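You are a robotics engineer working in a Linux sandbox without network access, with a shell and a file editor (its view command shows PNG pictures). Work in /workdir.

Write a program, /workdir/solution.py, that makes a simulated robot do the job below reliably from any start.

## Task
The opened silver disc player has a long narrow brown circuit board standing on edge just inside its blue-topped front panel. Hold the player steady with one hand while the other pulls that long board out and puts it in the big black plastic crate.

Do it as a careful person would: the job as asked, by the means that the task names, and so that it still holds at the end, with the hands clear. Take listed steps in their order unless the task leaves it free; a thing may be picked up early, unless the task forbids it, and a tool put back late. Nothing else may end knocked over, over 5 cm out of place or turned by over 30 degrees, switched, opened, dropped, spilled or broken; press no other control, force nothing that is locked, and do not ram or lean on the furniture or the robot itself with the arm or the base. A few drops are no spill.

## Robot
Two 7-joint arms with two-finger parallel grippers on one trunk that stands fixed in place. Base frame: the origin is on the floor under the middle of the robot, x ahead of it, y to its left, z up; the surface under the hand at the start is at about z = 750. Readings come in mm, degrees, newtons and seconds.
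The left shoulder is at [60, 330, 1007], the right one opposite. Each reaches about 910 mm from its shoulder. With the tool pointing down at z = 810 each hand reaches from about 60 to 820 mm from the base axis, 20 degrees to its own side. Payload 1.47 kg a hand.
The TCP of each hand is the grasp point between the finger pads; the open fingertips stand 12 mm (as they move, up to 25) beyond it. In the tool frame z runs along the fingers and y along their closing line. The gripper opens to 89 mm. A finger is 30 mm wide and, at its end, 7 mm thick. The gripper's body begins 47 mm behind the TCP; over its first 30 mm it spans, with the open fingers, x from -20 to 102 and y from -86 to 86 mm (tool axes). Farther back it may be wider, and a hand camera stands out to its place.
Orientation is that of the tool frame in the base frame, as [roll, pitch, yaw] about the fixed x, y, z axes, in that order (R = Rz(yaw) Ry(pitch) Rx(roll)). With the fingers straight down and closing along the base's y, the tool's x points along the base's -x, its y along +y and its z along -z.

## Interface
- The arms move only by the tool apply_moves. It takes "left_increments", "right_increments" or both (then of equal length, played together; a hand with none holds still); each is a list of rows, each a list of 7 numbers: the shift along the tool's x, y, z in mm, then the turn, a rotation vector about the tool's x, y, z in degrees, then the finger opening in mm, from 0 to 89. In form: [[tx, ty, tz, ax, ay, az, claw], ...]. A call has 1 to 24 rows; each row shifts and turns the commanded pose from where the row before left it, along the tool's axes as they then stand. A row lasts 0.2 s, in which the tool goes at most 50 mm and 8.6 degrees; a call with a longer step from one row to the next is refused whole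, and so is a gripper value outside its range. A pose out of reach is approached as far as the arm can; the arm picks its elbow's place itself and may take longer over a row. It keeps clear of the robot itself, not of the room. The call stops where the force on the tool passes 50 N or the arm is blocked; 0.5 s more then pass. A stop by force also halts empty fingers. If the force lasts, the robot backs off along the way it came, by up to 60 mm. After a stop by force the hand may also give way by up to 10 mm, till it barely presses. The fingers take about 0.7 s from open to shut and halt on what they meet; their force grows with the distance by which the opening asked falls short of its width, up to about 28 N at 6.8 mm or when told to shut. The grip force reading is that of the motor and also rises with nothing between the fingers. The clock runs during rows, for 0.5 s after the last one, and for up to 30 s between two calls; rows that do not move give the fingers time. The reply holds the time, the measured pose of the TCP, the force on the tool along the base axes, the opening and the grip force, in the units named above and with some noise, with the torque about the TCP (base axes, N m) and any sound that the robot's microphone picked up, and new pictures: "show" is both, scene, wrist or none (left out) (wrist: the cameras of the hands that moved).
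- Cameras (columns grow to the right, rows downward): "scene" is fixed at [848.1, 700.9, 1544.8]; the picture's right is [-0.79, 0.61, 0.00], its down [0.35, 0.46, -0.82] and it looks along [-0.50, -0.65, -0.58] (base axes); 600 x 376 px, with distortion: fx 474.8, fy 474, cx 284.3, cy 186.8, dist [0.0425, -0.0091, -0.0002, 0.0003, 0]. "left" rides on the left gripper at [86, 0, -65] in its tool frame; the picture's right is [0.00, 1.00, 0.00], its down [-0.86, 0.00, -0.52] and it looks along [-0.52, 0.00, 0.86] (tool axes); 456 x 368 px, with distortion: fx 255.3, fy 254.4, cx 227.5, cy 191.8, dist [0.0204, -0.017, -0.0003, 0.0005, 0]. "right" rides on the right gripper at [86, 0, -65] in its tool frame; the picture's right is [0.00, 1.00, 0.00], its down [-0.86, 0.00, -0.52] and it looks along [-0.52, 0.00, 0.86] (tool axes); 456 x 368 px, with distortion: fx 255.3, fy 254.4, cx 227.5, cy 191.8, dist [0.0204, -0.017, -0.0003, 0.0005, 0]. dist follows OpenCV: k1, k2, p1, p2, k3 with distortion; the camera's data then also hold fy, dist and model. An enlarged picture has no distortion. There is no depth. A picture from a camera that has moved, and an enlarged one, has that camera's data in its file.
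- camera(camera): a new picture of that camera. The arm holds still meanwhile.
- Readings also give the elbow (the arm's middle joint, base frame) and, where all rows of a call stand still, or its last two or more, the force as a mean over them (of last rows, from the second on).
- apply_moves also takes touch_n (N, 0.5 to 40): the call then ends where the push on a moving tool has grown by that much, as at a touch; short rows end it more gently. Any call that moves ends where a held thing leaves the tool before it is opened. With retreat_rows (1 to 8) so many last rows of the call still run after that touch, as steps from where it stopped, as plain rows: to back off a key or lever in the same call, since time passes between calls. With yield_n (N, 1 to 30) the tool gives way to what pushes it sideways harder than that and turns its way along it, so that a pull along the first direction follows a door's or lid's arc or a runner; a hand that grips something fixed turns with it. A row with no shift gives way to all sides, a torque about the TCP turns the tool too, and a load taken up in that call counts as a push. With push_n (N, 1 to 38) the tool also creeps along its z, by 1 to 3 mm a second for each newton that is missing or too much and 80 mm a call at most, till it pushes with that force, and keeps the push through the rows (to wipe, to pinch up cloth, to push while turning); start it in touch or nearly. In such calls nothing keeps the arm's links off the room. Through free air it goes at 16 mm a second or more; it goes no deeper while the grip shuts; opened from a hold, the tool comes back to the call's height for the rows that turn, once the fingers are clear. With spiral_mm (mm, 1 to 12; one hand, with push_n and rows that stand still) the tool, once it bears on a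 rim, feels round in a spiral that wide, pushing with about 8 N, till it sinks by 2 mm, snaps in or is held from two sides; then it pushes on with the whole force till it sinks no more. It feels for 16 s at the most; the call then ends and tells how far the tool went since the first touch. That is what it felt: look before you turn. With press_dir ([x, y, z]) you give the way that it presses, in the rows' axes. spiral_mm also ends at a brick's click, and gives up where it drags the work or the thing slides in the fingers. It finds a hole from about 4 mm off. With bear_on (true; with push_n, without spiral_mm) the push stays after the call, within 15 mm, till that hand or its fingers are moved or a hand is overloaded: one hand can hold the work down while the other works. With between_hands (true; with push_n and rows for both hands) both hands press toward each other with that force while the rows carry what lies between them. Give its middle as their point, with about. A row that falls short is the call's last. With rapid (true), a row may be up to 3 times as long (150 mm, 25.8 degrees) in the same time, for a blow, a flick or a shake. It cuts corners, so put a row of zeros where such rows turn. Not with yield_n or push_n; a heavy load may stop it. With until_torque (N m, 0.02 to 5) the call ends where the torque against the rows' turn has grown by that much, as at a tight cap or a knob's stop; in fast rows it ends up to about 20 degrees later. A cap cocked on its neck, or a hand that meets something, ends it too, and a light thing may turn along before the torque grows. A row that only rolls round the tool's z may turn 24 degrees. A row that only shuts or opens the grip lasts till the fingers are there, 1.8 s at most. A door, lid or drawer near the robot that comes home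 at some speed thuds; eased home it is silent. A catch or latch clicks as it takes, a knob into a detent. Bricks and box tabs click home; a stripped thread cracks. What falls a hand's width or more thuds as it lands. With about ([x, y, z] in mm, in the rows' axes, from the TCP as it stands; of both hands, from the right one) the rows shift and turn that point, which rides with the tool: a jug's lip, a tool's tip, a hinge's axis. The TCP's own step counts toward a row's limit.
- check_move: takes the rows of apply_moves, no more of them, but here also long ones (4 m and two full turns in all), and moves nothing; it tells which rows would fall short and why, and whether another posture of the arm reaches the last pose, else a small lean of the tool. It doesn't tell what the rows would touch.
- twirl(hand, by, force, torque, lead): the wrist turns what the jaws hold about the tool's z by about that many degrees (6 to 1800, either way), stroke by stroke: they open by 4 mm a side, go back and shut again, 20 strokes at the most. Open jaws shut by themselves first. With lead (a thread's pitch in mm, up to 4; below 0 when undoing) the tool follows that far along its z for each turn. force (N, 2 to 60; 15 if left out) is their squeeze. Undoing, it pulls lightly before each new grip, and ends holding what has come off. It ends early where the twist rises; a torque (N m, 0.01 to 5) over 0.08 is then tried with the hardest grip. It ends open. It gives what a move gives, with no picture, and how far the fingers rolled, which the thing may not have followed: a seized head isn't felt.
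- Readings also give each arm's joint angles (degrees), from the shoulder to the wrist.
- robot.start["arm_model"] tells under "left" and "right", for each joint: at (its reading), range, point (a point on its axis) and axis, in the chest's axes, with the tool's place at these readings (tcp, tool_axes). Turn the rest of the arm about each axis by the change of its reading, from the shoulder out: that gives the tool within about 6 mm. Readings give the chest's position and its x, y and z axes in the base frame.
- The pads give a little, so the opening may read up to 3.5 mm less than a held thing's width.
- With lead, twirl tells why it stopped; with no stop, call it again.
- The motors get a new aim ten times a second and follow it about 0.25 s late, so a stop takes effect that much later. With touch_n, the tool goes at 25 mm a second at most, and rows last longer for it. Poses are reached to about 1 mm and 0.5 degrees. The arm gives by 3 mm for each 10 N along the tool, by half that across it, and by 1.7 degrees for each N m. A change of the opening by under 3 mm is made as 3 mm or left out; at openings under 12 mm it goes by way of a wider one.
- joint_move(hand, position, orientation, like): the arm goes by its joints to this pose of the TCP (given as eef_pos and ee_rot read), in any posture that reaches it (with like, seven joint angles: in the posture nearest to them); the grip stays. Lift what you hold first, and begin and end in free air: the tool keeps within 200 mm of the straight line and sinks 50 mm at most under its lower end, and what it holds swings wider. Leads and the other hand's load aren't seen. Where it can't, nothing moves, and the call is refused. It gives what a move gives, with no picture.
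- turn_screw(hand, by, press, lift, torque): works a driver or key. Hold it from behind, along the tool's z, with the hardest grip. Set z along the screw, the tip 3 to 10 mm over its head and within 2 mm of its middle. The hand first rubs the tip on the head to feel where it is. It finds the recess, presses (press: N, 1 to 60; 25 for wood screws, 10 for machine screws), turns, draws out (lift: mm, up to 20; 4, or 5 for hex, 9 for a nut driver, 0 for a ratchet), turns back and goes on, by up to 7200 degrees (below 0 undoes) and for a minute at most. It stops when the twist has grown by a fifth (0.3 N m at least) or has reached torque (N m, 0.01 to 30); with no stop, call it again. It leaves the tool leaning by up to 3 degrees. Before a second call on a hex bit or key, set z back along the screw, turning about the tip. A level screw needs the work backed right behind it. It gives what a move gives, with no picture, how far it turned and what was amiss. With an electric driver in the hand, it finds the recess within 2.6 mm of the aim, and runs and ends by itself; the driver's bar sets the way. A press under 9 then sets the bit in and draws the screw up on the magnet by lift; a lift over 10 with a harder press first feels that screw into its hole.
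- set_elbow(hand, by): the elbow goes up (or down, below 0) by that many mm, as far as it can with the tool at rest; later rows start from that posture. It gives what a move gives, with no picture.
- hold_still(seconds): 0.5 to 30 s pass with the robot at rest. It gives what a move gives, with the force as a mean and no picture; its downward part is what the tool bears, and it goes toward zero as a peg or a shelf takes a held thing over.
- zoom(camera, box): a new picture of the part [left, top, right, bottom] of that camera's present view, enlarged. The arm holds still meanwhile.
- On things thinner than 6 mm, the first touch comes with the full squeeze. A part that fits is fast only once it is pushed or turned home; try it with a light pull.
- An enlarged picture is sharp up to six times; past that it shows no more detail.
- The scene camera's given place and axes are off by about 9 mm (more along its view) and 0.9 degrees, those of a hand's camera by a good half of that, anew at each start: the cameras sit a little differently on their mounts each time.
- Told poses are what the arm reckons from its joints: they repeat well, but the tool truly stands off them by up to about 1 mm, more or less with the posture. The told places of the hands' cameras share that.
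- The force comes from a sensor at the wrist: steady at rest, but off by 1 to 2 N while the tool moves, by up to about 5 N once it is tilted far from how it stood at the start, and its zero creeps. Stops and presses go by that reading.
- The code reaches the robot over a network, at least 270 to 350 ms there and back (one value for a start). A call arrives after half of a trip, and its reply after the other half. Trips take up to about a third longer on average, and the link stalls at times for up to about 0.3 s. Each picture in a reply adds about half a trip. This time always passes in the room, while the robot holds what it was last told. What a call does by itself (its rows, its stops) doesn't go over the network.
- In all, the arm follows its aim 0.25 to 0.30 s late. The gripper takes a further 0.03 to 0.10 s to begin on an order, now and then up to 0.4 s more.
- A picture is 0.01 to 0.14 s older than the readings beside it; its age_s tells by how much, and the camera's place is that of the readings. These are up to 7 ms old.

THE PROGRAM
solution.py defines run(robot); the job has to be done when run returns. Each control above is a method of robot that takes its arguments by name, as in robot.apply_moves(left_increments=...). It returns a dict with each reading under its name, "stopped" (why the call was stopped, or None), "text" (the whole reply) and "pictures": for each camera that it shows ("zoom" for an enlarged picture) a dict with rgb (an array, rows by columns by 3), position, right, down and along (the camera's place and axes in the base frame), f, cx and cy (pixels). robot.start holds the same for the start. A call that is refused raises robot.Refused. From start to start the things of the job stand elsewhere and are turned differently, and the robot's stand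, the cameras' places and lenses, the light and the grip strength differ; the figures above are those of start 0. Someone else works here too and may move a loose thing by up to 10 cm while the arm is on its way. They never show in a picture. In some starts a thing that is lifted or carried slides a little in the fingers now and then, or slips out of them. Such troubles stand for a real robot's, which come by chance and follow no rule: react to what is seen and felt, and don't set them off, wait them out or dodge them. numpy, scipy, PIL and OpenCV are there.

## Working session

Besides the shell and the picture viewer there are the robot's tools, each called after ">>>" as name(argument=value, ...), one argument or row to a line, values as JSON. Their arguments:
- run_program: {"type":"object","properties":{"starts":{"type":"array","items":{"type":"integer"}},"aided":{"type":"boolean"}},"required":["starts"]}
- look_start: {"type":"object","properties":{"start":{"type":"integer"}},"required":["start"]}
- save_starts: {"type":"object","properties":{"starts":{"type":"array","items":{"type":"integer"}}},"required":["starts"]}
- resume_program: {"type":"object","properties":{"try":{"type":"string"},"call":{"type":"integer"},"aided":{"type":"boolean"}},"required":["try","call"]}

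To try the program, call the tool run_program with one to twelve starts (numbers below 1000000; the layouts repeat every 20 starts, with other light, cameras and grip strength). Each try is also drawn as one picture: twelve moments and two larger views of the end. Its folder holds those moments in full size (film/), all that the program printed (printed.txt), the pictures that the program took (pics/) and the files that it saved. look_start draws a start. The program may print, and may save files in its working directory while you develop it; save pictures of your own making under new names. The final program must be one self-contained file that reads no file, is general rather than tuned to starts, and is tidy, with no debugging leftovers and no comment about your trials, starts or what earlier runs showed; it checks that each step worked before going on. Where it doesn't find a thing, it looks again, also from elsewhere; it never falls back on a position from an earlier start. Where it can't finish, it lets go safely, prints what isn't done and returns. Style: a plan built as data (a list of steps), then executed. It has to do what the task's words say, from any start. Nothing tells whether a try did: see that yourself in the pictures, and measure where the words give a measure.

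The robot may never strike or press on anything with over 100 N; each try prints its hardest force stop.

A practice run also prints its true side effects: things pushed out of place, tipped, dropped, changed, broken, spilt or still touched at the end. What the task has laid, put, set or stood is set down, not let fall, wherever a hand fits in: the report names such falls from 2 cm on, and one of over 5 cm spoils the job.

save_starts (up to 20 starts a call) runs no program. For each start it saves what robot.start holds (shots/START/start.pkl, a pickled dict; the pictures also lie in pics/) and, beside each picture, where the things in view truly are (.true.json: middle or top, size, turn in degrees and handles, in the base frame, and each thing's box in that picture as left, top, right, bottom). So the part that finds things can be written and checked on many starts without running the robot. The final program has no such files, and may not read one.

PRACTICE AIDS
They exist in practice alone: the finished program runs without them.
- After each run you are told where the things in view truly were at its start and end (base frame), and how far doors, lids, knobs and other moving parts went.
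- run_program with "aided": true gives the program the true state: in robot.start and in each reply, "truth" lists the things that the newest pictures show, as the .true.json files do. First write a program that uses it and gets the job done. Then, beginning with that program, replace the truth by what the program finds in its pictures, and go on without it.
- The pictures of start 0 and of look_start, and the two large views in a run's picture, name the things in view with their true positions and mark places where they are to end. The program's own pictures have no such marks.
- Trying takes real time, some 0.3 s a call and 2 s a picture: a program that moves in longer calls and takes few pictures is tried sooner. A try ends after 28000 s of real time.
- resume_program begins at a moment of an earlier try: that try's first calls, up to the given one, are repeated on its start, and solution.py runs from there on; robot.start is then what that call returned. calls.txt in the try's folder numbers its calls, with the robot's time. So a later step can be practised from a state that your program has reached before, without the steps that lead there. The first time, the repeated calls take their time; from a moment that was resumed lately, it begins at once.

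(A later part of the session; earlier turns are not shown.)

```bash
cd /workdir && cat src/d_vision.py src/e_room.py
```

```text
# ---------------------------------------------------------------- seeing

def colour_cues(rgb):
    """Maps from 0 to 1: how blue, ochre, green, light, dark or like a white wire a pixel is."""
    smooth = cv2.GaussianBlur(rgb, (0, 0), 0.8)
    neutral = np.median(smooth.reshape(-1, 3), axis=0) + 1
    r, g, b = np.moveaxis(smooth * neutral.mean() / neutral, 2, 0)
    total = r + g + b + 15
    light = np.clip(0.6 + np.log(total / (3 * neutral.mean() + 15)), 0, 1)
    ridge = cv2.morphologyEx(np.log(b + 10), cv2.MORPH_TOPHAT, np.ones((9, 9)))
    cues = {
        "blue": ((b - np.maximum(r, g)) / total - 0.02) / 0.05 * (smooth.min(axis=2) < 205),
        "ochre": ((np.minimum(r, g) - b) / total - 0.02) / 0.09,
        "green": ((g - np.maximum(r, b)) / total - 0.02) / 0.07,
        "light": light,
        "dark": 1 - light,
        "wire": cv2.dilate(ridge, np.ones((3, 3))),
    }
    return {name: np.clip(cue, 0, 1).astype(np.float32) for name, cue in cues.items()}


def read(image, pixels):
    """The image's values at an array of (column, row) places."""
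    flat = pixels.reshape(pixels.shape[0], -1, 2).astype(np.float32)
    values = cv2.remap(image, flat, None, cv2.INTER_LINEAR, borderMode=cv2.BORDER_REPLICATE)
    return values.reshape(pixels.shape[:-1] + image.shape[2:])


class Mount:
    """How far a camera sits off its told place (shift and turn), and how sure that is."""

    def __init__(self, shift, angle):
        self.error = np.zeros(6)
        self.weight = np.diag(1 / np.repeat([shift, angle], 3) ** 2)


class View:
    """One picture together with the camera that took it."""

    def __init__(self, picture, mount):
        self.rgb = np.asarray(picture["rgb"], np.float32)
        self.cues = colour_cues(self.rgb)
        self.mount = mount
        self.told = Pose(picture["position"],
                         np.column_stack([picture[k] for k in ("right", "down", "along")]))
        self.focal = np.array([picture["f"], picture.get("fy", picture["f"])])
        self.centre = np.array([picture["cx"], picture["cy"]])
        self.dist = picture.get("dist", [0.0] * 5)

    def camera(self, error=None):
        return self.told @ Pose(np.zeros(3), np.eye(3)).nudged(
            self.mount.error if error is None else error)

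    def project(self, points, error=None):
        q = self.camera(error).inverse()(points)
        x, y = np.moveaxis(np.clip(q[..., :2] / np.maximum(q[..., 2:], 1.0), -2, 2), -1, 0)
        k1, k2, p1, p2, k3 = self.dist
        r2 = np.minimum(x * x + y * y, 2.0)
        radial = 1 + r2 * (k1 + r2 * (k2 + r2 * k3))
        u = x * radial + 2 * p1 * x * y + p2 * (r2 + 2 * x * x)
        v = y * radial + 2 * p2 * x * y + p1 * (r2 + 2 * y * y)
        return np.stack([u, v], axis=-1) * self.focal + self.centre

    def shows(self, pixels, margin=3):
        size = np.array(self.rgb.shape[1::-1])
        return np.all((pixels >= margin) & (pixels < size - margin), axis=-1)

    def contrast(self, cue, plane):
        """The cue on a grid of points, less its mean in their neighbourhood; 0 out of sight."""
        pixels = self.project(plane)
        seen = self.shows(pixels).astype(np.float32)
        values = read(self.cues[cue], pixels) * seen
        around = cv2.blur(values, (31, 31)) / np.maximum(cv2.blur(seen, (31, 31)), 1e-3)
        return (values - around) * seen


def corners(face, grow=0.0):
    (x0, x1), (y0, y1) = np.add([face.x, face.y], [-grow, grow])
    return np.array([[x0, y0, face.z], [x1, y0, face.z], [x1, y1, face.z], [x0, y1, face.z]])


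def stencil(faces, yaw, cell):
    """A kernel that gives the faces' mean less the mean of a band round them."""
    half = int(max(np.hypot(*corners(f).T[:2]).max() for f in faces) / cell) + 5
    masks = np.zeros((2, 2 * half + 1, 2 * half + 1), np.uint8)
    for (mask, grow), face in itertools.product(zip(masks, (0, 9)), faces):
        shape = (corners(face, grow - cell / 2) @ turn(Z, yaw).T)[:, :2] / cell + half
        cv2.fillConvexPoly(mask, np.int32(shape * 16), 255, cv2.LINE_AA, 4)
    inside, band = masks[0], cv2.subtract(masks[1], masks[0])
    return np.float32(inside / inside.sum() - band / band.sum())


def search(views, model, height=TABLE, near=None, cell=4.0):
    """The place and yaw at that height where the model suits the pictures best."""
    low, high = ((0, -750), (950, 750)) if near is None else (near.p[:2] - 380, near.p[:2] + 380)
    gx, gy = np.meshgrid(*(np.arange(a, b, cell) for a, b in zip(low, high)))
    layers = []
    for (cue, z), faces in itertools.groupby(model.faces, lambda f: (f.cue, f.z)):
        plane = np.stack([gx, gy, np.full_like(gx, height + z)], axis=-1)
        layers.append((list(faces), sum(view.contrast(cue, plane) for view in views)))
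    if near is None:
        yaws, allowed = np.arange(0, model.period, 3), True
    else:
        yaws = near.yaw + np.arange(-39, 40, 3)
        allowed = np.hypot(gx - near.p[0], gy - near.p[1]) < 150
    best = (-np.inf, None)
    for yaw in yaws:
        score = allowed * sum(
            cv2.filter2D(values, -1, stencil(faces, yaw, cell), borderType=cv2.BORDER_CONSTANT)
            for faces, values in layers)
        at = np.unravel_index(np.argmax(score), score.shape)
        if score[at] > best[0]:
            best = (score[at], Pose([gx[at], gy[at], height], turn(Z, yaw)))
    return best[1]


def outline(model):
    """Points along the faces' edges, with the edges' directions, the ways out and the cues."""
    rows = []
    for face in model.faces:
        for a, b in zip(corners(face), np.roll(corners(face), -1, axis=0)):
            length, along = np.linalg.norm(b - a), unit(b - a)
            count = 0 if length < 15 else max(2, int(length / 13))
            rows += [(a + (b - a) * (i + 0.5) / count, along, np.cross(along, Z), face.cue)
                     for i in range(count)]
    return [np.array(column) for column in zip(*rows)]


def find_edges(view, model, pose, error, reach):
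    """Seeks each outline point's edge within reach (mm). Gives the points that have one,
    the pixels where it lies, its normals in the picture, and the picture's scale there."""
    points, along, out, cues = outline(model)
    pixels, ahead, outside = (view.project(pose(points + d), error) for d in (0, along, out))
    tangent = ahead - pixels
    scale = np.linalg.norm(tangent, axis=1)
    normal = unit(tangent[:, ::-1] * [1, -1])
    normal *= np.sign(np.sum(normal * (outside - pixels), axis=1))[:, None]
    limit = np.clip(reach * scale, 2.5, 26)[:, None]
    steps = np.arange(-int(limit.max()) - 4, int(limit.max()) + 4.1, 0.5)
    grid = (pixels[:, None, None] + steps[:, None, None] * normal[:, None, None]
            + np.linspace(-3.5, 3.5, 7)[:, None] * tangent[:, None, None])
    slope = np.linalg.norm(np.gradient(read(view.rgb, grid).mean(axis=2), axis=1), axis=2)
    cue = np.zeros_like(slope)
    for name in set(cues):
        cue[cues == name] = read(view.cues[name], grid[cues == name]).mean(axis=2)
    fall = (np.roll(cue, 5, axis=1) - np.roll(cue, -5, axis=1)) * (np.abs(steps) <= limit)
    best = np.argmax(np.sqrt(slope) * fall, axis=1)
    offset = steps[best]
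    for _ in range(3):
        weight = slope ** 2 * np.exp(-0.5 * (steps - offset[:, None]) ** 2) + 1e-9
        offset = weight @ steps / weight.sum(axis=1)
    found = pixels + offset[:, None] * normal
    least = np.where(np.isin(cues, ("light", "dark")), 0.06, 0.3)
    good = (fall[np.arange(len(best)), best] > least) & view.shows(found) & view.shows(pixels)
    return points[good], found[good], normal[good], scale[good]


def fit(views, model, pose, learn=False):
    """Fits the model's pose, and the mount of the one camera that took the views, to the edges.
    Gives the pose and the number of edge points that agree with it in each view."""
    mount, start, error = views[0].mount, pose, views[0].mount.error.copy()
    size = 12 + 3 * len(views)
    prior = np.zeros((size, size))
    prior[:6, :6], prior[6:12, 6:12] = np.diag(model.freedom ** -2), mount.weight
    prior[12:, 12:] = np.diag(np.repeat([0.6] * (len(views) - 1) + [0.1], 3) ** -2.0)
    wobble = np.zeros((len(views), 3))
    for reach in (14, 14, 9, 5, 3, 2):
        edges = [find_edges(v, model, pose.shifted(w), error, reach) for v, w in zip(views, wobble)]
        for _ in range(4):
            turned = rotation_vector(pose.R @ start.R.T)
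            system, agree = prior.copy(), []
            pull = -prior @ np.r_[pose.p - start.p, turned, error - mount.error, wobble.ravel()]
            for i, (view, (points, found, normal, scale)) in enumerate(zip(views, edges)):
                def miss(step):
                    placed = pose.nudged(step[:6]).shifted(wobble[i])(points)
                    pixels = view.project(placed, error + step[6:])
                    return np.sum((pixels - found) * normal, axis=1) / np.hypot(0.45, 0.4 * scale)
                now = miss(np.zeros(12))
                slopes = np.zeros((len(now), size))
                slopes[:, :12] = np.array([miss(d) - now for d in np.eye(12) * 0.01]).T / 0.01
                slopes[:, 12 + 3 * i:15 + 3 * i] = slopes[:, :3]
                weighted = slopes.T / (1 + (now / (0.5 * reach)) ** 2) ** 2
                system += weighted @ slopes
                pull -= weighted @ now
                agree.append(int(np.sum(np.abs(now) < 1.5)))
            step = np.linalg.solve(system, pull)
            pose, error = pose.nudged(step[:6]), error + step[6:12]
            wobble += step[12:].reshape(-1, 3)
    if learn:
        mount.error, mount.weight = error, np.linalg.inv(np.linalg.inv(system)[6:12, 6:12])
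    return pose, agree


def best_fit(views, model, guesses):
    """Of the fits that start at the guesses, the one that most edge points agree with."""
    return max((fit(views, model, guess) for guess in guesses), key=lambda found: sum(found[1]))


class Standing:
    """A thing that stands on the table, followed from picture to picture."""

    def __init__(self, model):
        self.model, self.pose, self.views = model, None, []

    def follow(self, view, learn=False):
        """Takes in a new picture and tells whether it shows the thing."""
        guesses = [search([view], self.model, near=self.pose)]
        if self.pose is not None:
            guesses.insert(0, on_table(self.pose))
        pose, (agree,) = best_fit([view], self.model, guesses)
        if agree < self.model.proof:
            return False
        self.refine(pose, view, learn)
        return True

    def still_there(self, view):
        """Takes in a picture that may show only a part of the thing, if it has it where it was."""
        pose, (agree,) = fit([view], self.model, on_table(self.pose))
        if agree < self.model.proof / 2 or max(pose.gap(self.pose)) > 12:
            return False
        self.refine(pose, view)
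        return True

    def refine(self, pose, view, learn=False):
        """Earlier pictures of the same camera help, unless the thing has been moved since."""
        if self.pose is None or np.any(np.greater(pose.gap(self.pose), (15, 2))):
            self.views = []
        self.views.append(view)
        views = [earlier for earlier in self.views if earlier.mount is view.mount]
        self.pose, _ = fit(views[-4:], self.model, on_table(pose), learn)


def find_board(views, slot):
    """The pose of the board wherever it stands or lies, or None if it is not to be seen."""
    guesses = [slot] + [search(views, BOARD, TABLE + height) for height in (15, 55, 110, 170)]
    pose, agree = best_fit(views, BOARD, guesses)
    if sorted(agree)[-2] < BOARD.proof:
        return None

    def wire_shown(way_round):
        return sum(read(view.cues["wire"], view.project(way_round(LOOP))).mean() for view in views)

    return max((pose.turned(Y, a).turned(Z, b) for a in (0, 180) for b in (0, 180)), key=wire_shown)


# ---------------------------------------------------------------- what is in the way

RIM, CRATE_FLOOR, CRATE_INSIDE = TABLE + 170, TABLE + 12, np.array([189.0, 139.0])
PLAYER_TOP, ABOVE_PLAYER, ABOVE_CRATE = TABLE + 56, TABLE + 130, RIM + 70
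HEADROOM = 65.0

# Boxes as ranges of x, y and z in each thing's own frame.
PLAYER_BOXES = np.array([
    [(-108, -88), (-175, 175), (0, 56)], [(100, 102), (-175, 175), (0, 52)],
    [(-88, 102), (-175, -173), (0, 25)], [(-88, 102), (173, 175), (0, 40)],
    [(-88, 102), (-175, 175), (0, 2)],
    [(-58, 77), (-158, -72), (0, 11)], [(-42, 72), (-157, -85), (0, 34)],
    [(-54, 66), (80, 160), (0, 11)], [(-42, 62), (85, 158), (0, 24)],
], float)
CRATE_BOXES = np.array([
    [(-200, -189), (-150, 150), (0, 170)], [(189, 200), (-150, 150), (0, 170)],
    [(-200, 200), (-150, -139), (0, 170)], [(-200, 200), (139, 150), (0, 170)],
    *([x, y, (0, 170)] for x in ((-200, -175), (175, 200)) for y in ((-150, -125), (125, 150))),
], float)
SLAB_BOXES = np.array([[(-19, 19), (-160, 160), (-1, 1)]], float)


def skin(box, spacing):
    """Points all over a box's surface."""
    axes = [np.linspace(a, b, int(np.ceil((b - a) / spacing)) + 1) for a, b in box]
    points = np.array(list(itertools.product(*axes)))
    return points[np.any((points == points.min(axis=0)) | (points == points.max(axis=0)), axis=1)]


BOARD_SHAPE = np.vstack([skin(SLAB_BOXES[0], 19), LOOP, skin([(22, 28), (-167, -158), (12, 22)], 10)])
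FINGER = np.vstack([skin([(-15, 15), (0, 7), (-41, 0)], 3.75),
                    skin([(-8, 8), (7, 14.5), (-41, -8)], 4),
                    skin([(-14, 14), (0, 17), (-55, -41)], 9),
                    *(polyline([[x, 15, -43], [x, 52, -78]], 5) for x in (-8, 8))])
HAND_BODY = np.vstack([skin(box, 19) for box in (
    [(-27, 27), (-55, 55), (-75, -47)], [(-38, 38), (-55, 55), (-150, -60)],
    [(-70, -38), (-22, 22), (-125, -75)], [(70, 104), (-16, 16), (-82, -48)],
    [(-38, 38), (-38, 38), (-250, -150)])])


def tip_length(opening):
    """How far the fingertips stand beyond the TCP."""
    return 25.0 - 13.0 * (opening / 89.0) ** 2


def fingers(opening):
    finger = FINGER + [0, opening / 2, tip_length(opening)]
    return np.vstack([finger, finger * [1, -1, 1]])


def clearance(points, *solids):
    """The least distance from the points to the solids, each a pose with its boxes."""
    least = np.inf
    for pose, boxes in solids:
        local = pose.inverse()(points)[:, None]
        beyond = np.maximum(boxes[..., 0] - local, local - boxes[..., 1])
        distance = np.linalg.norm(np.maximum(beyond, 0), axis=2) + np.minimum(beyond.max(axis=2), 0)
        least = min(least, distance.min())
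    return least


def within_crate(points, crate, spare=0.0):
    """Whether the points, seen from above, all lie inside the crate's walls."""
    return np.all(np.abs(crate.inverse()(points)[:, :2]) < CRATE_INSIDE + spare)


def find_swing(view, tool, in_hand):
    """None while the picture shows the board about where it was gripped. Else its new place in
    the hand: its loop may have swung between the pads, and its far end may have sunk."""
    pieces = np.array([corners(Face("ochre", (-19, 19), (y, y + 20), 0)) for y in range(-160, 160, 20)])
    evidence = view.cues["ochre"] - 0.3
    hiding = fingers(8)[fingers(8)[:, 2] > -31]
    cv2.fillConvexPoly(evidence, cv2.convexHull(np.int32(view.project(tool(hiding)))), 0)
    sinking = unit(np.cross(tool.R[2], in_hand.R[:, 1]))

    def swung(swing, sag):
        return Pose(15 * Z, turn(sinking, sag) @ turn(Y, swing)) @ in_hand.shifted(-15 * Z)

    def shown(angles):
        placed, mask = (tool @ swung(*angles))(pieces), np.zeros(evidence.shape, np.uint8)
        ahead = view.camera().inverse()(placed)[..., 2].min(axis=1) > 20
        for piece in np.int32(view.project(placed[ahead])):
            cv2.fillConvexPoly(mask, piece, 1)
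        return np.sum(mask * evidence) - 8 * abs(angles[1])

    coarse = max(itertools.product(range(-140, 141, 4), range(0, 41, 4)), key=shown)
    best = max(itertools.product(*(range(angle - 3, angle + 4) for angle in coarse)), key=shown)
    if shown(best) > max(shown((0, 0)), 0) + 400:
        far_end_moved = np.linalg.norm(swung(*best)(160 * Y) - in_hand(160 * Y))
        return swung(*best) if far_end_moved > HEADROOM - 15 else None
    if shown((0, 0)) < -1000:
        raise Slipped("the board is not to be seen in the fingers")
    return None
```

```bash
cd /workdir && cat src/f_plan.py src/g_hand.py
```

```text
# ---------------------------------------------------------------- choosing a grip

# widths: what the gripper may read when it holds; slack: how far short a touch may stop it;
# in_hand: the held board's pose in the tool's frame.
Grip = namedtuple("Grip", "merit pose opening widths slack on_loop in_hand")
ON_LOOP = Pose([-13, -162, 20], np.column_stack([LOOP_WAY, np.cross(X, LOOP_WAY), X]))
MOST_LEAN = 56


def pinched(tool, board):
    """The loop in the tool's frame, and how far inside the pads' outline each point of it lies."""
    wire = tool.inverse()(board(LOOP))
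    return wire, np.minimum(15 - np.abs(wire[:, 0]), 25 - wire[:, 2])


def loop_grip(tool, board, rolled, solids):
    """The pinch of the loop near that pose, which turns the board as rolled is turned, or None.
    It is the firmer the more wire it covers and the more that wire bends between the pads."""
    wire, cover = pinched(tool, board)
    if np.clip(cover, 0, 8).sum() < 30:
        return None
    between = wire[cover > -LOOP_THICKNESS / 2, 1]
    opening = max(14.0, np.ptp(between) + LOOP_THICKNESS + 7)
    tool = tool.shifted(tool.R[:, 1] * (between.min() + between.max()) / 2)
    room = min(clearance(tool(fingers(opening)), *solids, (board, SLAB_BOXES)),
               clearance(tool(fingers(LOOP_THICKNESS)), (board, SLAB_BOXES)))
    pivot = LOOP[cover > 0].mean(axis=0)
    held = rolled.shifted(board(pivot) - rolled(pivot))
    wire, cover = pinched(tool, held)
    bite = np.clip(cover, 0, 8).sum()
    if room < 1 or bite < 30:
        return None
    bend = np.sqrt(abs(np.linalg.eigvalsh(np.cov(wire[cover > 0, ::2].T))[0]))
    merit = min(bite, 110) + 25 * min(bend, 2.2) + 15 * min(room, 3) - opening
    return Grip(merit, tool, opening, (2, 7), 5, True, tool.inverse() @ held)


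def loop_grips(board, solids):
    """Pinches of the wire loop by its flat sides. A board that only leans may also be gripped
    as if it stood upright; the pinch then rolls it up."""
    lean = round(np.degrees(np.arctan2(board.R[2, 2], -board.R[2, 0])))
    for roll, tilt in itertools.product({0, lean if abs(lean) < MOST_LEAN else 0},
                                        (30, *range(25, -315, -10))):
        rolled = board.turned(Y, roll)
        on_loop = Pose(board(ON_LOOP.p), rolled.R @ ON_LOOP.R).turned(Y, tilt)
        if on_loop.R[2, 2] > -0.7:
            continue
        grips = [loop_grip(on_loop.shifted(on_loop.R @ [aside, 0, -back]), board, rolled, solids)
                 for aside in np.arange(-12, 12.1, 1.5) for back in range(6, 21, 2)]
        if any(grips):
            best = max(filter(None, grips), key=lambda grip: grip.merit)
            roomiest = max((best.pose.shifted(off * best.pose.R[:, 1]) for off in (0, -1, 1)),
                           key=lambda pose: clearance(pose(fingers(best.opening)), *solids))
            for half_turn in (0, 180):
                yield best._replace(merit=best.merit - abs(tilt - 25) / 2 - half_turn / 10,
                                    pose=roomiest.turned(Z, half_turn),
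                                    in_hand=Pose([0, 0, 0], turn(Z, half_turn)) @ best.in_hand)


def edge_grips(board, solids):
    """Pinches across the width of a board that lies about flat, square to it or leaning."""
    face_up = board if board.R[2, 2] > 0 else board.turned(Y, 180)
    if face_up.R[2, 2] < np.cos(np.radians(45)):
        return
    for along, quarter_turn in itertools.product(range(-120, 121, 30), (-90, 90)):
        on_face = Pose(face_up([0, along, 0]), face_up.R).turned(X, 180).turned(Z, quarter_turn)
        grips = []
        for lean, (opening, depth) in itertools.product((0, -15, 15), ((49.0, 6.0), (45.0, 4.0))):
            reach = depth + 19 * abs(np.sin(np.radians(lean)))
            pose = on_face.turned(X, lean).backed(tip_length(opening) - reach)
            above, below = (clearance(pose.backed(back)(fingers(opening)), *solids)
                            for back in (depth + 2, 0))
            free_below = below > 1 and pose(fingers(opening))[:, 2].min() > TABLE
            if above > 1.5 and (lean == 0 or free_below):
                merit = 300 + opening + 8 * np.clip(below, -2, 3) - abs(lean) - abs(along) / 3
                grips.append(Grip(merit, pose, opening, (33, 41), depth + 4, False,
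                                  pose.inverse() @ board))
        yield from sorted(grips, key=lambda grip: grip.merit)[-1:]


def way_in(hand, pose):
    """Poses that lead from above the crate's rim to just short of a grip."""
    ahead = hand.within_reach(pose.backed(120), spare=0)
    return [hand.within_reach(ahead.at_height(max(ahead.p[2], ABOVE_CRATE))), ahead, pose.backed(45)]


def gets_to(hand, grip, solids):
    """Whether the hand can come down to the grip and go up again without meeting anything."""
    high, ahead, short = way_in(hand, grip.pose)
    lift = hand.rising(grip.pose, ABOVE_CRATE - grip.pose.p[2])
    if not all(map(hand.reaches, [high, ahead, short, grip.pose, *lift])):
        return False
    open_hand = np.vstack([HAND_BODY, fingers(89)])
    return (all(clearance(pose(open_hand), *solids) > 8 for pose in hand.way(high, ahead, 20))
            and all(clearance(pose(HAND_BODY), *solids) > 4
                    for pose in [*hand.way(ahead, grip.pose, 20), *hand.way(grip.pose, lift[-1], 20)]))


def choose_grip(hands, board, player, crate, missed=()):
    """The hand, the grip and the route by which the board gets to the crate best, or None.
    The first of the hands is preferred, and grips like those that have missed are avoided."""
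    solids = (player.pose, PLAYER_BOXES), (crate.pose, CRATE_BOXES)

    def worth(choice):
        hand, grip = choice
        misses = sum(grip.pose.gap(pose)[0] < 40 and grip.pose.R[:, 2] @ pose.R[:, 2] > 0.992
                     for pose in missed)
        return grip.merit - 100 * (hands.index(hand) + misses) - 0.05 * abs(hand.twist(grip.pose))

    grips = [*edge_grips(board, solids), *loop_grips(board, solids)]
    choices = [choice for choice in itertools.product(hands, grips) if gets_to(*choice, solids)]
    for routes, (hand, grip) in itertools.product(ROUTES, sorted(choices, key=worth)[::-1]):
        route = best_route(routes, hand, grip.pose, grip, player, crate)
        if route:
            return hand, grip, route
    return None


def choose_hold(hand, player):
    """Where this hand pinches the player's rear wall, with its camera toward the wall's middle.
    At one end the pinch is shallow, to stay above the sockets."""
    spots = [pointing_down(player([101, y, z]), player.yaw - 90 * np.sign(y))
             for y, z in ((-125, 43), (125, 62))]
    spots = [spot for spot in spots if hand.reaches(spot) and hand.reaches(spot.backed(100))]
    return max(spots, key=lambda spot: hand.side * spot.p[1], default=None)


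# ---------------------------------------------------------------- choosing a route

# goal: the thing that takes the board; height: how high the board's lowest point travels;
# stations: the tool's poses over the goal, entering it, inside it and down, in the goal's frame.
Route = namedtuple("Route", "goal height stations")


def layings(board):
    """Orientations with the board's length level: spun about the vertical and rolled a little."""
    along = board.R[:, 1]
    level = turn(unit(np.cross(Z, along)), np.degrees(np.arcsin(along[2]))) @ board.R
    rolled = [level @ turn(Y, roll) for roll in (-24, -12, 0, 12, 24)]
    return [turn(Z, spin) @ axes for spin in range(-180, 180, 3) for axes in rolled]


def into_crate(hand, board, grip, player, crate):
    """Ways to lay the board on the crate's floor, each with its merit."""
    load = grip.in_hand(BOARD_SHAPE)
    everything = np.vstack([load, fingers(grip.opening)[::5], HAND_BODY])

    def centred(pose, points):
        local = crate.pose.inverse()(pose(points))
        return pose.shifted(crate.pose.R @ ((local.min(0) + local.max(0)) * [-0.5, -0.5, 0]))

    def room(points):
        return clearance(points, (crate.pose, CRATE_BOXES))

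    for laid in layings(board):
        down = Pose(crate.pose.p, laid) @ grip.in_hand.inverse()
        down = down.shifted((CRATE_FLOOR - down(everything)[:, 2].min()) * Z)
        sunk = everything[down(everything)[:, 2] < RIM + 15]
        down = centred(down, sunk)
        if not hand.reaches(down) or not within_crate(down(sunk), crate.pose):
            continue
        shifts = [[0, 0, 0]] + [7 * turn(Z, way) @ X for way in range(0, 360, 45)]
        down = max((down.shifted(shift) for shift in shifts), key=lambda pose: room(pose(sunk)))
        entry = centred(down, load)
        entered = entry.shifted((RIM - entry(load)[:, 2].max()) * Z)
        over = entry.shifted((RIM + HEADROOM - entry(load)[:, 2].min()) * Z)
        stations = [over, entered, down.at_height(entered.p[2] - 25), down]
        least = min(room(pose(everything)) for pose in stations[1:])
        if least > 6:
            yield min(least, 60) + 10 * laid[2, 2], Route(crate, RIM + HEADROOM, stations)


def across_player(hand, board, grip, player, crate):
    """Ways to lay the board across the player's walls, where its edges are free for a better
    grip, each with its merit."""
    solids = (player.pose, PLAYER_BOXES), (crate.pose, CRATE_BOXES)
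    whole_hand = np.vstack([HAND_BODY, fingers(grip.opening + 10)])
    for laid in layings(board):
        crossing = abs(laid[:, 1] @ player.pose.R[:, 0])
        if abs(laid[2, 2]) > 0.3 and crossing > 0.85:
            lying = Pose(player.pose([-4, 0, PLAYER_TOP - TABLE + 19 * abs(laid[2, 0])]), laid)
            down = lying @ grip.in_hand.inverse()
            stations = [down.shifted(up * Z) for up in (HEADROOM, 32, 24, 0)]
            if all(clearance(pose(whole_hand), *solids) > 10 for pose in stations):
                merit = 20 * (abs(laid[2, 2]) + crossing)
                yield merit, Route(player, PLAYER_TOP + HEADROOM, stations)


ROUTES = (into_crate, across_player)


def way_up(hand, tool, grip, route):
    """Poses that lift the held board to the height at which it travels."""
    return hand.rising(tool, route.height - (tool @ grip.in_hand)(BOARD_SHAPE)[:, 2].min())


def best_route(routes, hand, tool, grip, player, crate):
    """The best of those routes that the hand can follow from the tool's pose, or None."""
    def worth(option):
        merit, route = option
        return merit - 0.04 * abs(hand.twist(route.stations[-1]) - hand.twist(tool))

    moved = np.vstack([grip.in_hand(BOARD_SHAPE), HAND_BODY])
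    for _, route in sorted(routes(hand, tool @ grip.in_hand, grip, player, crate), key=worth)[::-1]:
        lift = way_up(hand, tool, grip, route)
        if route.goal is player:
            route.stations[0] = route.stations[0].at_height(max(route.stations[0].p[2], tool.p[2]))
        if not all(map(hand.reaches, lift + route.stations)):
            continue
        swept = np.array([pose(moved) for pose in hand.way(lift[-1], route.stations[0], 40)])
        if (swept[:, :len(BOARD_SHAPE), 0].min() > hand.shoulder[0] + 110
                and clearance(np.vstack(swept), (crate.pose, CRATE_BOXES)) > 10):
            frame = route.goal.pose.inverse()
            return route._replace(stations=[frame @ pose for pose in route.stations])
    return None


# ---------------------------------------------------------------- the hands

class Setback(Exception):
    """A step did not work out."""


class Slipped(Setback):
    """The board is no longer in the fingers."""


class Hand:
    """One arm with its gripper and its camera."""

    CAMERA, CAMERA_TILT = np.array([86.0, 0.0, -65.0]), 31.0
    WRIST_BACK, WRIST_ASIDE, LONGEST_STRETCH = 247.0, 76.0, 642.0

    def __init__(self, robot, name, readings):
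        self.robot, self.name, self.readings = robot, name, readings
        self.side = 1 if name == "left" else -1
        chest = Pose(readings["chest position"], np.transpose(readings["chest axes"]))
        self.shoulder = chest(readings["arm_model"][name]["point"][0])
        self.standby = pointing_down([350, 520 * self.side, 1120], -45 * self.side)
        self.mount = Mount(4.0, 0.4)
        self.opening = 89.0

    @property
    def pose(self):
        turned = Rotation.from_euler("xyz", self.readings[f"{self.name}_ee_rot"], degrees=True)
        return Pose(self.readings[f"{self.name}_eef_pos"], turned.as_matrix())

    @property
    def width(self):
        return self.readings[f"{self.name}_gripper_width"]

    @property
    def force(self):
        return np.array(self.readings[f"{self.name}_force"], float)

    def twist(self, pose):
        """The tool's heading against the arm's, counted within the wrist's one turn."""
        bearing = heading(pose.backed(self.WRIST_BACK).p - self.shoulder)
        return wrap(pose.yaw - bearing + 20 * self.side) - 20 * self.side

    def reaches(self, pose, spare=0.0):
        x, y, z = pose.backed(self.WRIST_BACK).inverse()(self.shoulder)
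        stretch = np.hypot(np.hypot(x, y) - self.WRIST_ASIDE, z)
        return (200 < stretch < self.LONGEST_STRETCH - spare
                and abs(self.twist(pose) + 15 * self.side) < 155)

    def inward(self, pose):
        """The level direction from the pose toward the shoulder."""
        return unit((self.shoulder - pose.p) * [1, 1, 0])

    def within_reach(self, pose, spare=12.0):
        """The pose, drawn toward the shoulder until the arm reaches it with some to spare."""
        drawn = (pose.shifted(distance * self.inward(pose)) for distance in range(0, 200, 3))
        return next((nearer for nearer in drawn if self.reaches(nearer, spare)), pose)

    def rising(self, pose, rise):
        """Poses that go up as straight as the reach allows."""
        return [self.within_reach(pose.shifted(up * Z)) for up in np.linspace(0, max(rise, 0), 4)[1:]]

    def way(self, a, b, pace):
        """Poses along the straight line from a to b that never turn the wrist past its stop."""
        spin = self.twist(b) - self.twist(a)
        spin += wrap(b.yaw - a.yaw - spin)
        rest = rotation_vector(a.R.T @ turn(Z, -spin) @ b.R)
        count = int(max(a.gap(b)[0] / pace, (abs(spin) + np.linalg.norm(rest)) / 7.5)) + 1
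        return [Pose(a.p + (b.p - a.p) * share, turn(Z, spin * share) @ a.R @ turn(rest, share))
                for share in np.arange(1, count + 1) / count]

    def play(self, steps, **options):
        """Plays shifts and turns in the tool's axes; tells whether a touch ended them."""
        rows = [[*map(float, step), float(self.opening)] for step in steps]
        for first in range(0, len(rows), 24):
            increments = {f"{self.name}_increments": rows[first:first + 24]}
            self.readings.update(self.robot.apply_moves(**increments, **options))
            stop = self.readings["stopped"]
            if stop and "left the tool" in stop:
                raise Slipped("the board has slipped out of the fingers")
            if stop and "as much as was asked" not in stop:
                raise Setback(stop)
            if stop:
                return True
        return False

    def move(self, *goals, pace=40.0, **options):
        """Goes through the goals; tells whether a touch stopped it on the way."""
        poses = [self.pose]
        for goal in goals:
            poses += self.way(poses[-1], goal, pace)
        steps = [np.r_[a.inverse()(b.p), rotation_vector(a.R.T @ b.R)]
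                 for a, b in zip(poses, poses[1:])]
        touched = self.play(steps, **options)
        if not touched and np.any(np.greater(self.pose.gap(goals[-1]), (10, 5))):
            self.raise_elbow()
            raise Setback(f"the {self.name} hand did not get where it was sent")
        return touched

    def raise_elbow(self):
        """The elbow sinks bit by bit as the arm works, until a joint runs into its stop."""
        self.readings.update(self.robot.set_elbow(hand=self.name, by=300))

    def stand_by(self):
        self.move(self.standby)
        self.raise_elbow()

    def push(self, shift, rows):
        """Shifts the aim, whether or not the hand can follow."""
        self.play([np.r_[shift @ self.pose.R / rows, 0, 0, 0]] * rows)

    def open(self, opening):
        self.opening = opening
        self.play(np.zeros((2, 6)))

    def shut(self, gives):
        """Shuts the fingers; a hand that gives centres itself on what they meet."""
        self.opening = 0.0
        if gives:
            self.play(np.zeros((12, 6)), yield_n=1)
        else:
            self.play(np.zeros((4, 6)))

    def withdraw(self, height):
        """Backs out along the fingers, then rises to that height."""
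        if self.pose.p[2] < height - 25:
            self.move(self.pose.backed(25), pace=8)
            self.move(*self.rising(self.pose, height - self.pose.p[2]), pace=25)

    def look(self):
        return View(self.robot.camera(camera=self.name)["pictures"][self.name], self.mount)

    def look_at(self, target, yaw, lean, distance=350.0):
        """Takes a picture of the target from about the side of that yaw, leaning by so much."""
        bearing = heading(target - self.shoulder)
        pose = pointing_down(target, bearing + np.clip(wrap(yaw - bearing), -120, 120),
                             self.CAMERA_TILT - lean)
        sight = pose.turned(Y, -self.CAMERA_TILT).R[:, 2]
        pose = pose.shifted(-distance * sight - pose.R @ self.CAMERA)
        self.opening = 89.0
        self.move(self.within_reach(pose.at_height(max(pose.p[2], ABOVE_CRATE))))
        return self.look()
```

```bash
cd /workdir && cat src/h_job.py
```

```text
# ---------------------------------------------------------------- the steps

class Job:
    """What is known and decided so far."""

    def __init__(self, robot):
        self.robot = robot
        readings = dict(robot.start)
        self.hands = [Hand(robot, name, readings) for name in ("left", "right")]
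        self.player, self.crate = Standing(PLAYER), Standing(CRATE)
        self.worker = self.holder = None
        self.hold = None           # where the holding hand pinches the player
        self.loose = None          # the board's pose once it has left its slot
        self.board_views = []
        self.grip = self.route = self.unloaded = None
        self.carrying = False
        self.missed = []

    @property
    def slot(self):
        return self.player.pose @ SLOT

    @property
    def board(self):
        return self.loose or self.slot

    def board_behind_panel(self):
        return np.all(np.less(self.board.gap(self.slot), (30, MOST_LEAN)))

    def on_crate_side(self, hand):
        return hand.side * (self.crate.pose.p[1] - self.player.pose.p[1]) > 0

    def holder_in_the_way(self):
        return self.hold and (self.on_crate_side(self.holder) or self.route.goal is self.player)


CLOSE_UP = (0, 15, 300), (-110, 15, 300)
SURVEY = (0, 3, 350), (0, 28, 350), (-80, 22, 350)


def scene_view(robot):
    return View(robot.camera(camera="scene")["pictures"]["scene"], Mount(6.0, 0.6))


def look_round(job, place, sides):
    """Pictures of a place from several sides of the player."""
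    return [job.worker.look_at(place, job.player.pose.yaw + aside, lean, distance)
            for aside, lean, distance in sides]


def find_things(job):
    views = [scene_view(job.robot)] + [hand.look() for hand in job.hands]
    for thing, view in itertools.product((job.player, job.crate), views):
        thing.follow(view)
    move_clear(job)
    for thing in (job.crate, job.player):
        places = [np.array([x, y, TABLE]) for x in (400, 600) for y in (200, -200, 500, -500)]
        for place in places if thing.pose is None else [thing.pose.p, *places]:
            hand = job.hands[0 if place[1] > 0 else 1]
            found = thing.follow(hand.look_at(place, -60 * hand.side, 5, 450))
            hand.stand_by()
            if found:
                break
        else:
            raise Setback(f"the {thing.model.name} is not to be seen")


def share_work(job):
    """The hand on the crate's side takes the board, unless the other has a much better grip."""
    other = dict(zip(job.hands, job.hands[::-1]))
    able = [hand for hand in sorted(job.hands, key=job.on_crate_side, reverse=True)
            if not job.board_behind_panel() or choose_hold(other[hand], job.player.pose)]
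    plan_grip(job, able)
    job.holder = other[job.worker]


def plan_grip(job, hands):
    chosen = choose_grip(hands, job.board, job.player, job.crate, job.missed)
    if chosen is None:
        raise Setback("there is no way to take the board from where it is")
    job.worker, job.grip, job.route = chosen


def hold_player(job):
    hand, player = job.holder, job.player
    let_go_of_player(job)
    if not player.follow(hand.look_at(player.pose.p, hand.pose.yaw, 10)):
        raise Setback("the player is not where it stood")
    spot = choose_hold(hand, player.pose)
    if spot is None:
        raise Setback("the player's rear wall is out of reach")
    hand.opening = 20.0
    hand.move(hand.within_reach(spot.backed(190)))
    before = player.pose
    if player.follow(hand.look()) and max(player.pose.gap(before)) > 6:
        raise Setback("the player has been moved")
    job.hold = spot
    hand.move(spot.backed(100), spot.backed(50), pace=25)
    if hand.move(spot, touch_n=4):
        raise Setback("a finger met something beside the rear wall")
    unloaded = hand.force
    hand.shut(gives=True)
    hand.push(-3 * Z, 2)
    if not (0.5 < hand.width < 6 and (hand.force - unloaded)[2] > 2):
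        raise Setback("the fingers have no hold on the rear wall")


def measure_board(job):
    """Views from different sides also tell how the camera sits on the hand."""
    job.board_views = look_round(job, job.board.p, SURVEY if job.loose else CLOSE_UP)
    seen = any([job.player.follow(view) for view in job.board_views])
    if job.loose:
        job.loose, agree = fit(job.board_views, BOARD, job.loose)
        seen = sorted(agree)[-2] >= BOARD.proof
    if not seen:
        raise Setback("the board is not where it was")


def grip_board(job):
    hand = job.worker
    plan_grip(job, [hand])
    grip, on_board = job.grip, job.board.inverse() @ job.grip.pose
    job.missed.append(grip.pose)
    hand.opening = 89.0
    hand.move(*way_in(hand, grip.pose)[:2])
    view = hand.look()
    job.player.follow(view, learn=True)
    if job.loose:
        job.loose, _ = fit([*job.board_views, view], BOARD, job.loose)
    pose = job.board @ on_board
    if max(pose.gap(grip.pose)) > 12:
        job.missed.pop()
        raise Setback("the board has been moved")
    hand.opening = grip.opening
    hand.move(*way_in(hand, pose)[1:])
    if hand.move(pose, touch_n=3) and hand.pose.gap(pose)[0] > grip.slack:
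        raise Setback("a finger met something on the way to the board")
    job.unloaded = hand.force
    hand.shut(gives=grip.on_loop)
    if not grip.widths[0] < hand.width < grip.widths[1]:
        raise Setback("the fingers did not get the board")
    job.missed.pop()
    job.carrying = True


def pull_board(job):
    """Pulls straight up until the board is free, then lifts it clear of the player's panel."""
    hand = job.worker
    start = hand.pose
    for _ in range(10):
        hand.push(6 * Z, 4)
        check_grip(job)
        if job.hold and job.holder.width < 0.5:
            raise Setback("the player has slipped out of the holding hand")
        pull = (job.unloaded - hand.force)[2]
        if pull < 3 and hand.pose.p[2] > start.p[2] + 10:
            break
        if pull > (40 if job.hold else 8):
            raise Setback("the board is caught")
    else:
        raise Setback("the board does not come free")
    off_panel = start.shifted(4 * job.board.R[:, 2])
    hand.move(*(hand.within_reach(off_panel.shifted(up * Z), spare)
                for up, spare in ((35, 0), (75, 12))), pace=8)
    check_grip(job)


def leave_player(job):
    """A holding arm that lies across the way to the crate keeps low until it is out from
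    under the other arm."""
    hand = job.holder
    let_go_of_player(job)
    if job.hold and job.on_crate_side(hand):
        inward = hand.inward(job.hold)
        hand.move(job.hold.shifted(100 * inward).at_height(ABOVE_PLAYER),
                  job.hold.shifted(180 * inward).at_height(ABOVE_CRATE))
    hand.stand_by()
    job.hold = None


def choose_route(job):
    hand = job.worker
    options = (best_route(routes, hand, hand.pose, job.grip, job.player, job.crate)
               for routes in ROUTES)
    job.route = next(filter(None, options), None)
    if job.route is None:
        raise Setback("there is no way to set it down as it is held")


def lift_board(job):
    hand = job.worker
    hand.move(*way_up(hand, hand.pose, job.grip, job.route), pace=20)
    watch_board(job)


def carry_board(job):
    hand, goal = job.worker, job.route.goal
    aimed_at = goal.pose
    hand.move(aimed_at @ job.route.stations[0], pace=25)
    view = watch_board(job)
    if goal is job.player or goal.still_there(view):
        return
    if not (goal.follow(view) or goal.follow(scene_view(job.robot))):
        raise Setback("the crate is not to be seen")
    if max(goal.pose.gap(aimed_at)) > 15:
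        job.route = None
        raise Setback("the crate has been moved")


def set_board_down(job):
    hand = job.worker
    over, entered, inside, down = (job.route.goal.pose @ pose for pose in job.route.stations)
    hand.move(over.shifted(-15 * Z), pace=20)
    if hand.move(entered, inside, touch_n=4):
        raise Setback("something is in the way")
    touched = hand.move(down.shifted(-40 * Z), touch_n=2.5)
    if hand.pose.p[2] > down.p[2] + 12:
        touched = hand.move(down.shifted(-40 * Z), touch_n=6)
    if not touched or hand.pose.p[2] > down.p[2] + 40:
        raise Setback("it did not come to rest")
    hand.push(-2 * Z, 1)
    let_go_of_board(job, wider=10)


def let_go(job):
    """Whatever the fingers still hold is lowered until it touches something, and let go there."""
    hand = job.worker
    if job.carrying and hand.width > job.grip.widths[0]:
        hand.move(hand.pose.at_height(TABLE + 10), touch_n=4)
    let_go_of_board(job)
    leave_player(job)


def locate_board(job):
    """Looks for the board wherever it may have come to lie."""
    between = (job.slot.p + job.crate.pose.p) / 2
    for place in (job.board.p, job.crate.pose.p, job.slot.p, between):
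        views = look_round(job, np.array([*place[:2], TABLE + 15]), SURVEY)
        for thing in (job.player, job.crate):
            thing.follow(views[0])
        found = find_board(views, job.slot)
        if found:
            job.loose = None if np.all(np.less(found.gap(job.slot), (6, 12))) else found
            return
    raise Setback("it is not to be seen")


def move_clear(job):
    for hand in job.hands:
        hand.stand_by()


def check_result(job):
    outline = job.board(corners(BOARD.faces[0]))
    if not within_crate(outline, job.crate.pose, spare=10) or outline[:, 2].max() > RIM:
        raise Setback("it lies elsewhere")


def check_grip(job):
    if job.worker.width < job.grip.widths[0]:
        raise Slipped("the board has slipped out of the fingers")


def watch_board(job):
    """Checks that the board sits in the fingers as it did; gives the picture taken for that."""
    check_grip(job)
    view = job.worker.look()
    swung = job.grip.on_loop and find_swing(view, job.worker.pose, job.grip.in_hand)
    if swung:
        job.grip, job.route = job.grip._replace(in_hand=swung), None
        raise Setback("the board has swung in the fingers")
    return view


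def let_go_of_board(job, wider=0):
    hand = job.worker
    if job.carrying:
        job.loose, job.carrying = hand.pose @ job.grip.in_hand, False
    if hand.opening == 0:
        hand.open(job.grip.opening + wider)
    hand.withdraw(ABOVE_CRATE)


def let_go_of_player(job):
    hand = job.holder
    if hand.opening == 0:
        hand.open(20.0)
    hand.withdraw(ABOVE_PLAYER)


# ---------------------------------------------------------------- the plan

# after_setback names the step to go on with when this one does not work out;
# needed tells whether the step applies.
Step = namedtuple("Step", "name action after_setback needed", defaults=[lambda job: True])
FIND, SHARE = "find the player and the crate", "share the work between the hands"
HOLD, WAY, ROUTE = "hold the player", "clear the way", "choose a route"
LET_GO, LOCATE, CLEAR = "let go", "find the board again", "move the hands clear"
PLAN = [
    Step(FIND, find_things, FIND),
    Step(SHARE, share_work, FIND),
    Step(HOLD, hold_player, HOLD, Job.board_behind_panel),
    Step("measure where the board is", measure_board, LET_GO),
    Step("grip the board", grip_board, LET_GO),
    Step("pull the board out", pull_board, LET_GO),
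    Step(ROUTE, choose_route, LET_GO, lambda job: job.route is None),
    Step(WAY, leave_player, WAY, Job.holder_in_the_way),
    Step("lift the board", lift_board, ROUTE),
    Step("carry the board", carry_board, ROUTE),
    Step("set the board down", set_board_down, ROUTE),
    Step(LET_GO, let_go, LET_GO),
    Step(LOCATE, locate_board, LOCATE),
    Step(CLEAR, move_clear, CLEAR),
    Step("see the board in the crate", check_result, SHARE),
]
MOST_SETBACKS = 4
MOST_ROUNDS = 12


def give_up(job):
    try:
        if job.worker:
            let_go(job)
        move_clear(job)
    except (Setback, job.robot.Refused) as trouble:
        print(f"Could not let go and move clear: {trouble}.")


def run(robot):
    job = Job(robot)
    names = [step.name for step in PLAN]
    setbacks, rounds, index = Counter(), 1, 0
    while index < len(PLAN):
        step = PLAN[index]
        try:
            if step.needed(job):
                step.action(job)
            index += 1
        except (Setback, robot.Refused) as trouble:
            print(f"Could not {step.name}: {trouble}.")
            index = names.index(LET_GO if isinstance(trouble, Slipped) else step.after_setback)
            setbacks[step.name] += 1
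            if step is PLAN[-1]:
                setbacks, rounds = Counter(), rounds + 1
            if setbacks[step.name] > MOST_SETBACKS or rounds > MOST_ROUNDS:
                give_up(job)
                print("Not done:", "; ".join(names[min(index, names.index(step.name)):]))
                return
    print("Done: the board lies in the crate.")
```

```bash
cd /workdir && ls && ls dev && cat dev/trace.py dev/drop.py dev/seed.py dev/lf.sh && ls -d tries/* 2>/dev/null | tail -20
```

```text
dev
mk.sh
old
pics
runs
shots
solution.py
src
start0
drop.py
e1.py
e10.py
e11.py
e12.py
e13.py
e14.py
e15.py
e16.py
e17.py
e2.py
e3.py
e4.py
e5.py
e6.py
e7.py
e8.py
e9.py
fb.py
lf.sh
lg.sh
lib.py
load.py
m.png
m2.png
m_left.png
m_right.png
m_scene.png
mm.py
montage.py
place.py
res.py
seed.py
sub.py
sw_cases.pkl
t1.py
t10.py
t11.py
t12.py
t13.py
t14.py
t15.py
t16.py
t17.py
t2.py
t3.py
t4.py
t5.py
t6.py
t7.py
t8.py
t9.py
trace.py
tri.py
vv.py
wire.py
wires.npy


# ---- development trace
import pickle as _pk, time as _tm
_log = open('log.txt', 'w'); np.set_printoptions(precision=1, suppress=True, linewidth=200)
def _p(*a): print(*a, file=_log, flush=True)
_play = Hand.play
def _tplay(s, steps, **o):
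    try: return _play(s, steps, **o)
    finally:
        r = s.readings
        _p('   %5.1f'%r['time'], s.name[0], len(steps), o or '', s.pose.p, np.array(r[s.name+'_ee_rot']), 'F', s.force, 'w', s.width, 'J47', r[s.name+'_joint angles'][3], r[s.name+'_joint angles'][6], (r['stopped'] or '')[:75], [l for l in r['text'].split('\n') if 'heard' in l] or '')
Hand.play = _tplay
_follow = Standing.follow
def _tfollow(s, v, learn=False):
    ok = _follow(s, v, learn)
    _p('   see', s.model.name, ok, None if s.pose is None else (s.pose.p, round(s.pose.yaw, 1)), len(s.views), v.mount.error if learn else '')
    return ok
Standing.follow = _tfollow
_fb = find_board; _n = [0]
def find_board(views, slot):
    b = _fb(views, slot); _n[0] += 1
    _pk.dump(dict(views=[(v.rgb.astype('u1'), v.told.p, v.told.R, v.focal, v.centre, v.dist) for v in views], err=views[0].mount.error, w=views[0].mount.weight, slot=(slot.p, slot.R), found=b and (b.p, b.R)), open(f'fb{_n[0]}.pkl', 'wb'))
    if b:
        q = SLOT @ slot.inverse() @ b
        _p('   board', b.p, 'in player', q.p, 'x', q.R[:, 0].round(2).tolist(), 'y', q.R[:, 1].round(2).tolist(), fit(views, BOARD, b if b.R[2,2]>0 else b.turned(Y,180))[1])
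    return b
def _wrap(st):
    def act(job):
        _p(st.name); t = _tm.process_time()
        try: st.action(job)
        except Exception as e: _p('  !!', repr(e)); raise
        finally:
            if st.action is grip_board and job.grip: _p('   grip', job.worker.name, round(job.grip.merit), job.grip.pose.p, round(job.grip.opening), job.route and job.route.goal.model.name)
    return st._replace(action=act)
PLAN = [_wrap(st) for st in PLAN]
_fs = find_swing
def find_swing(view, tool, in_hand):
    r = _fs(view, tool, in_hand)
    if r: _p('   swing', r.gap(in_hand))
    return r
_fs2 = find_swing; _m = [0]
def find_swing(view, tool, in_hand):
    v = view; _m[0] += 1
    _pk.dump(dict(view=(v.rgb.astype('u1'), v.told.p, v.told.R, v.focal, v.centre, v.dist), err=v.mount.error, tool=(tool.p, tool.R), in_hand=(in_hand.p, in_hand.R)), open(f'sw{_m[0]}.pkl', 'wb'))
    return _fs2(view, tool, in_hand)
_st = Standing.still_there
def _tst(s, v):
    r = _st(s, v); p, ag = fit([v], s.model, on_table(s.pose)); _p('   still', r, s.pose.p, p.p, ag); return r
Standing.still_there = _tst


# ---- development: forced drops (aided runs only)
import os as _os
def _truth(job, tag):
    T = job.robot.camera(camera=job.worker.name).get('truth') or []
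    for t in (T['things'] if isinstance(T, dict) else T):
        if 'panel b' in t['name']:
            pts = job.board(BOARD_SHAPE); loc = job.board.inverse()(pts); c = job.board((loc.min(0) + loc.max(0)) / 2)
            _p('   TRUE', tag, t['centre'], t['yaw'], t['tilt'], 'est', c, round(np.degrees(np.arccos(-job.board.R[2, 0]))))
        elif any(k in t['name'] for k in ('logic', 'supply', 'disc pl')): _p('   T', t['name'][:8], t['centre'], t.get('yaw'), t.get('tilt'))
_state = {'n': 0}
_move = Hand.move
def _dropmove(s, *goals, **o):
    job = _state.get('job')
    if job and job.carrying and s is job.worker and _state['n'] == 0:
        poses = [s.pose]
        for g in goals: poses += s.way(poses[-1], g, 5)
        for i, q in enumerate(poses[1:]):
            _state['d'] = _state.get('d', 12) + q.gap(poses[i])[0]
            if _state['d'] >= _state['at']:
                _state['n'] = 1; _move(s, q, **o); s.open(30); s.opening = 0; s.play(np.zeros((1, 6)))
                print('dropped at', round(_state['at']), s.pose.p)
                raise Slipped('forced')
    return _move(s, *goals, **o)
Hand.move = _dropmove
def _wrap2(st):
    def act(job):
        if 'job' not in _state:
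            _state['job'] = job
            k = int(sum(job.robot.start['left_eef_pos']) * 10 + sum(job.robot.start['right_eef_pos']) * 10)
            _state['at'] = np.random.default_rng(k + SEED).uniform(*RANGE)
        try: st.action(job)
        finally:
            if st.name == LOCATE: _truth(job, '')
    return st._replace(action=act)
PLAN = [_wrap2(st) for st in PLAN]

SEED, RANGE = 2, (30, 420)
#!/bin/bash
# fuller log: run, from pattern, lines
sed -n "/$2/,\$p" /workdir/runs/$1/log.txt | grep -v -E "see crate|   T (power|green)" | sed -E "s/J47 [-0-9.]+ [-0-9.]+//; s/stopped in row [0-9]+ \(\w+ hand\): the//; s/force on the tool changed.*/T/; s/ +/ /g; s/\[ /[/g; s/array//; s/\{'(\w)\w+': ([0-9.]+)\}/\1\2/" | head -$3 | cut -c1-${4:-140}
```

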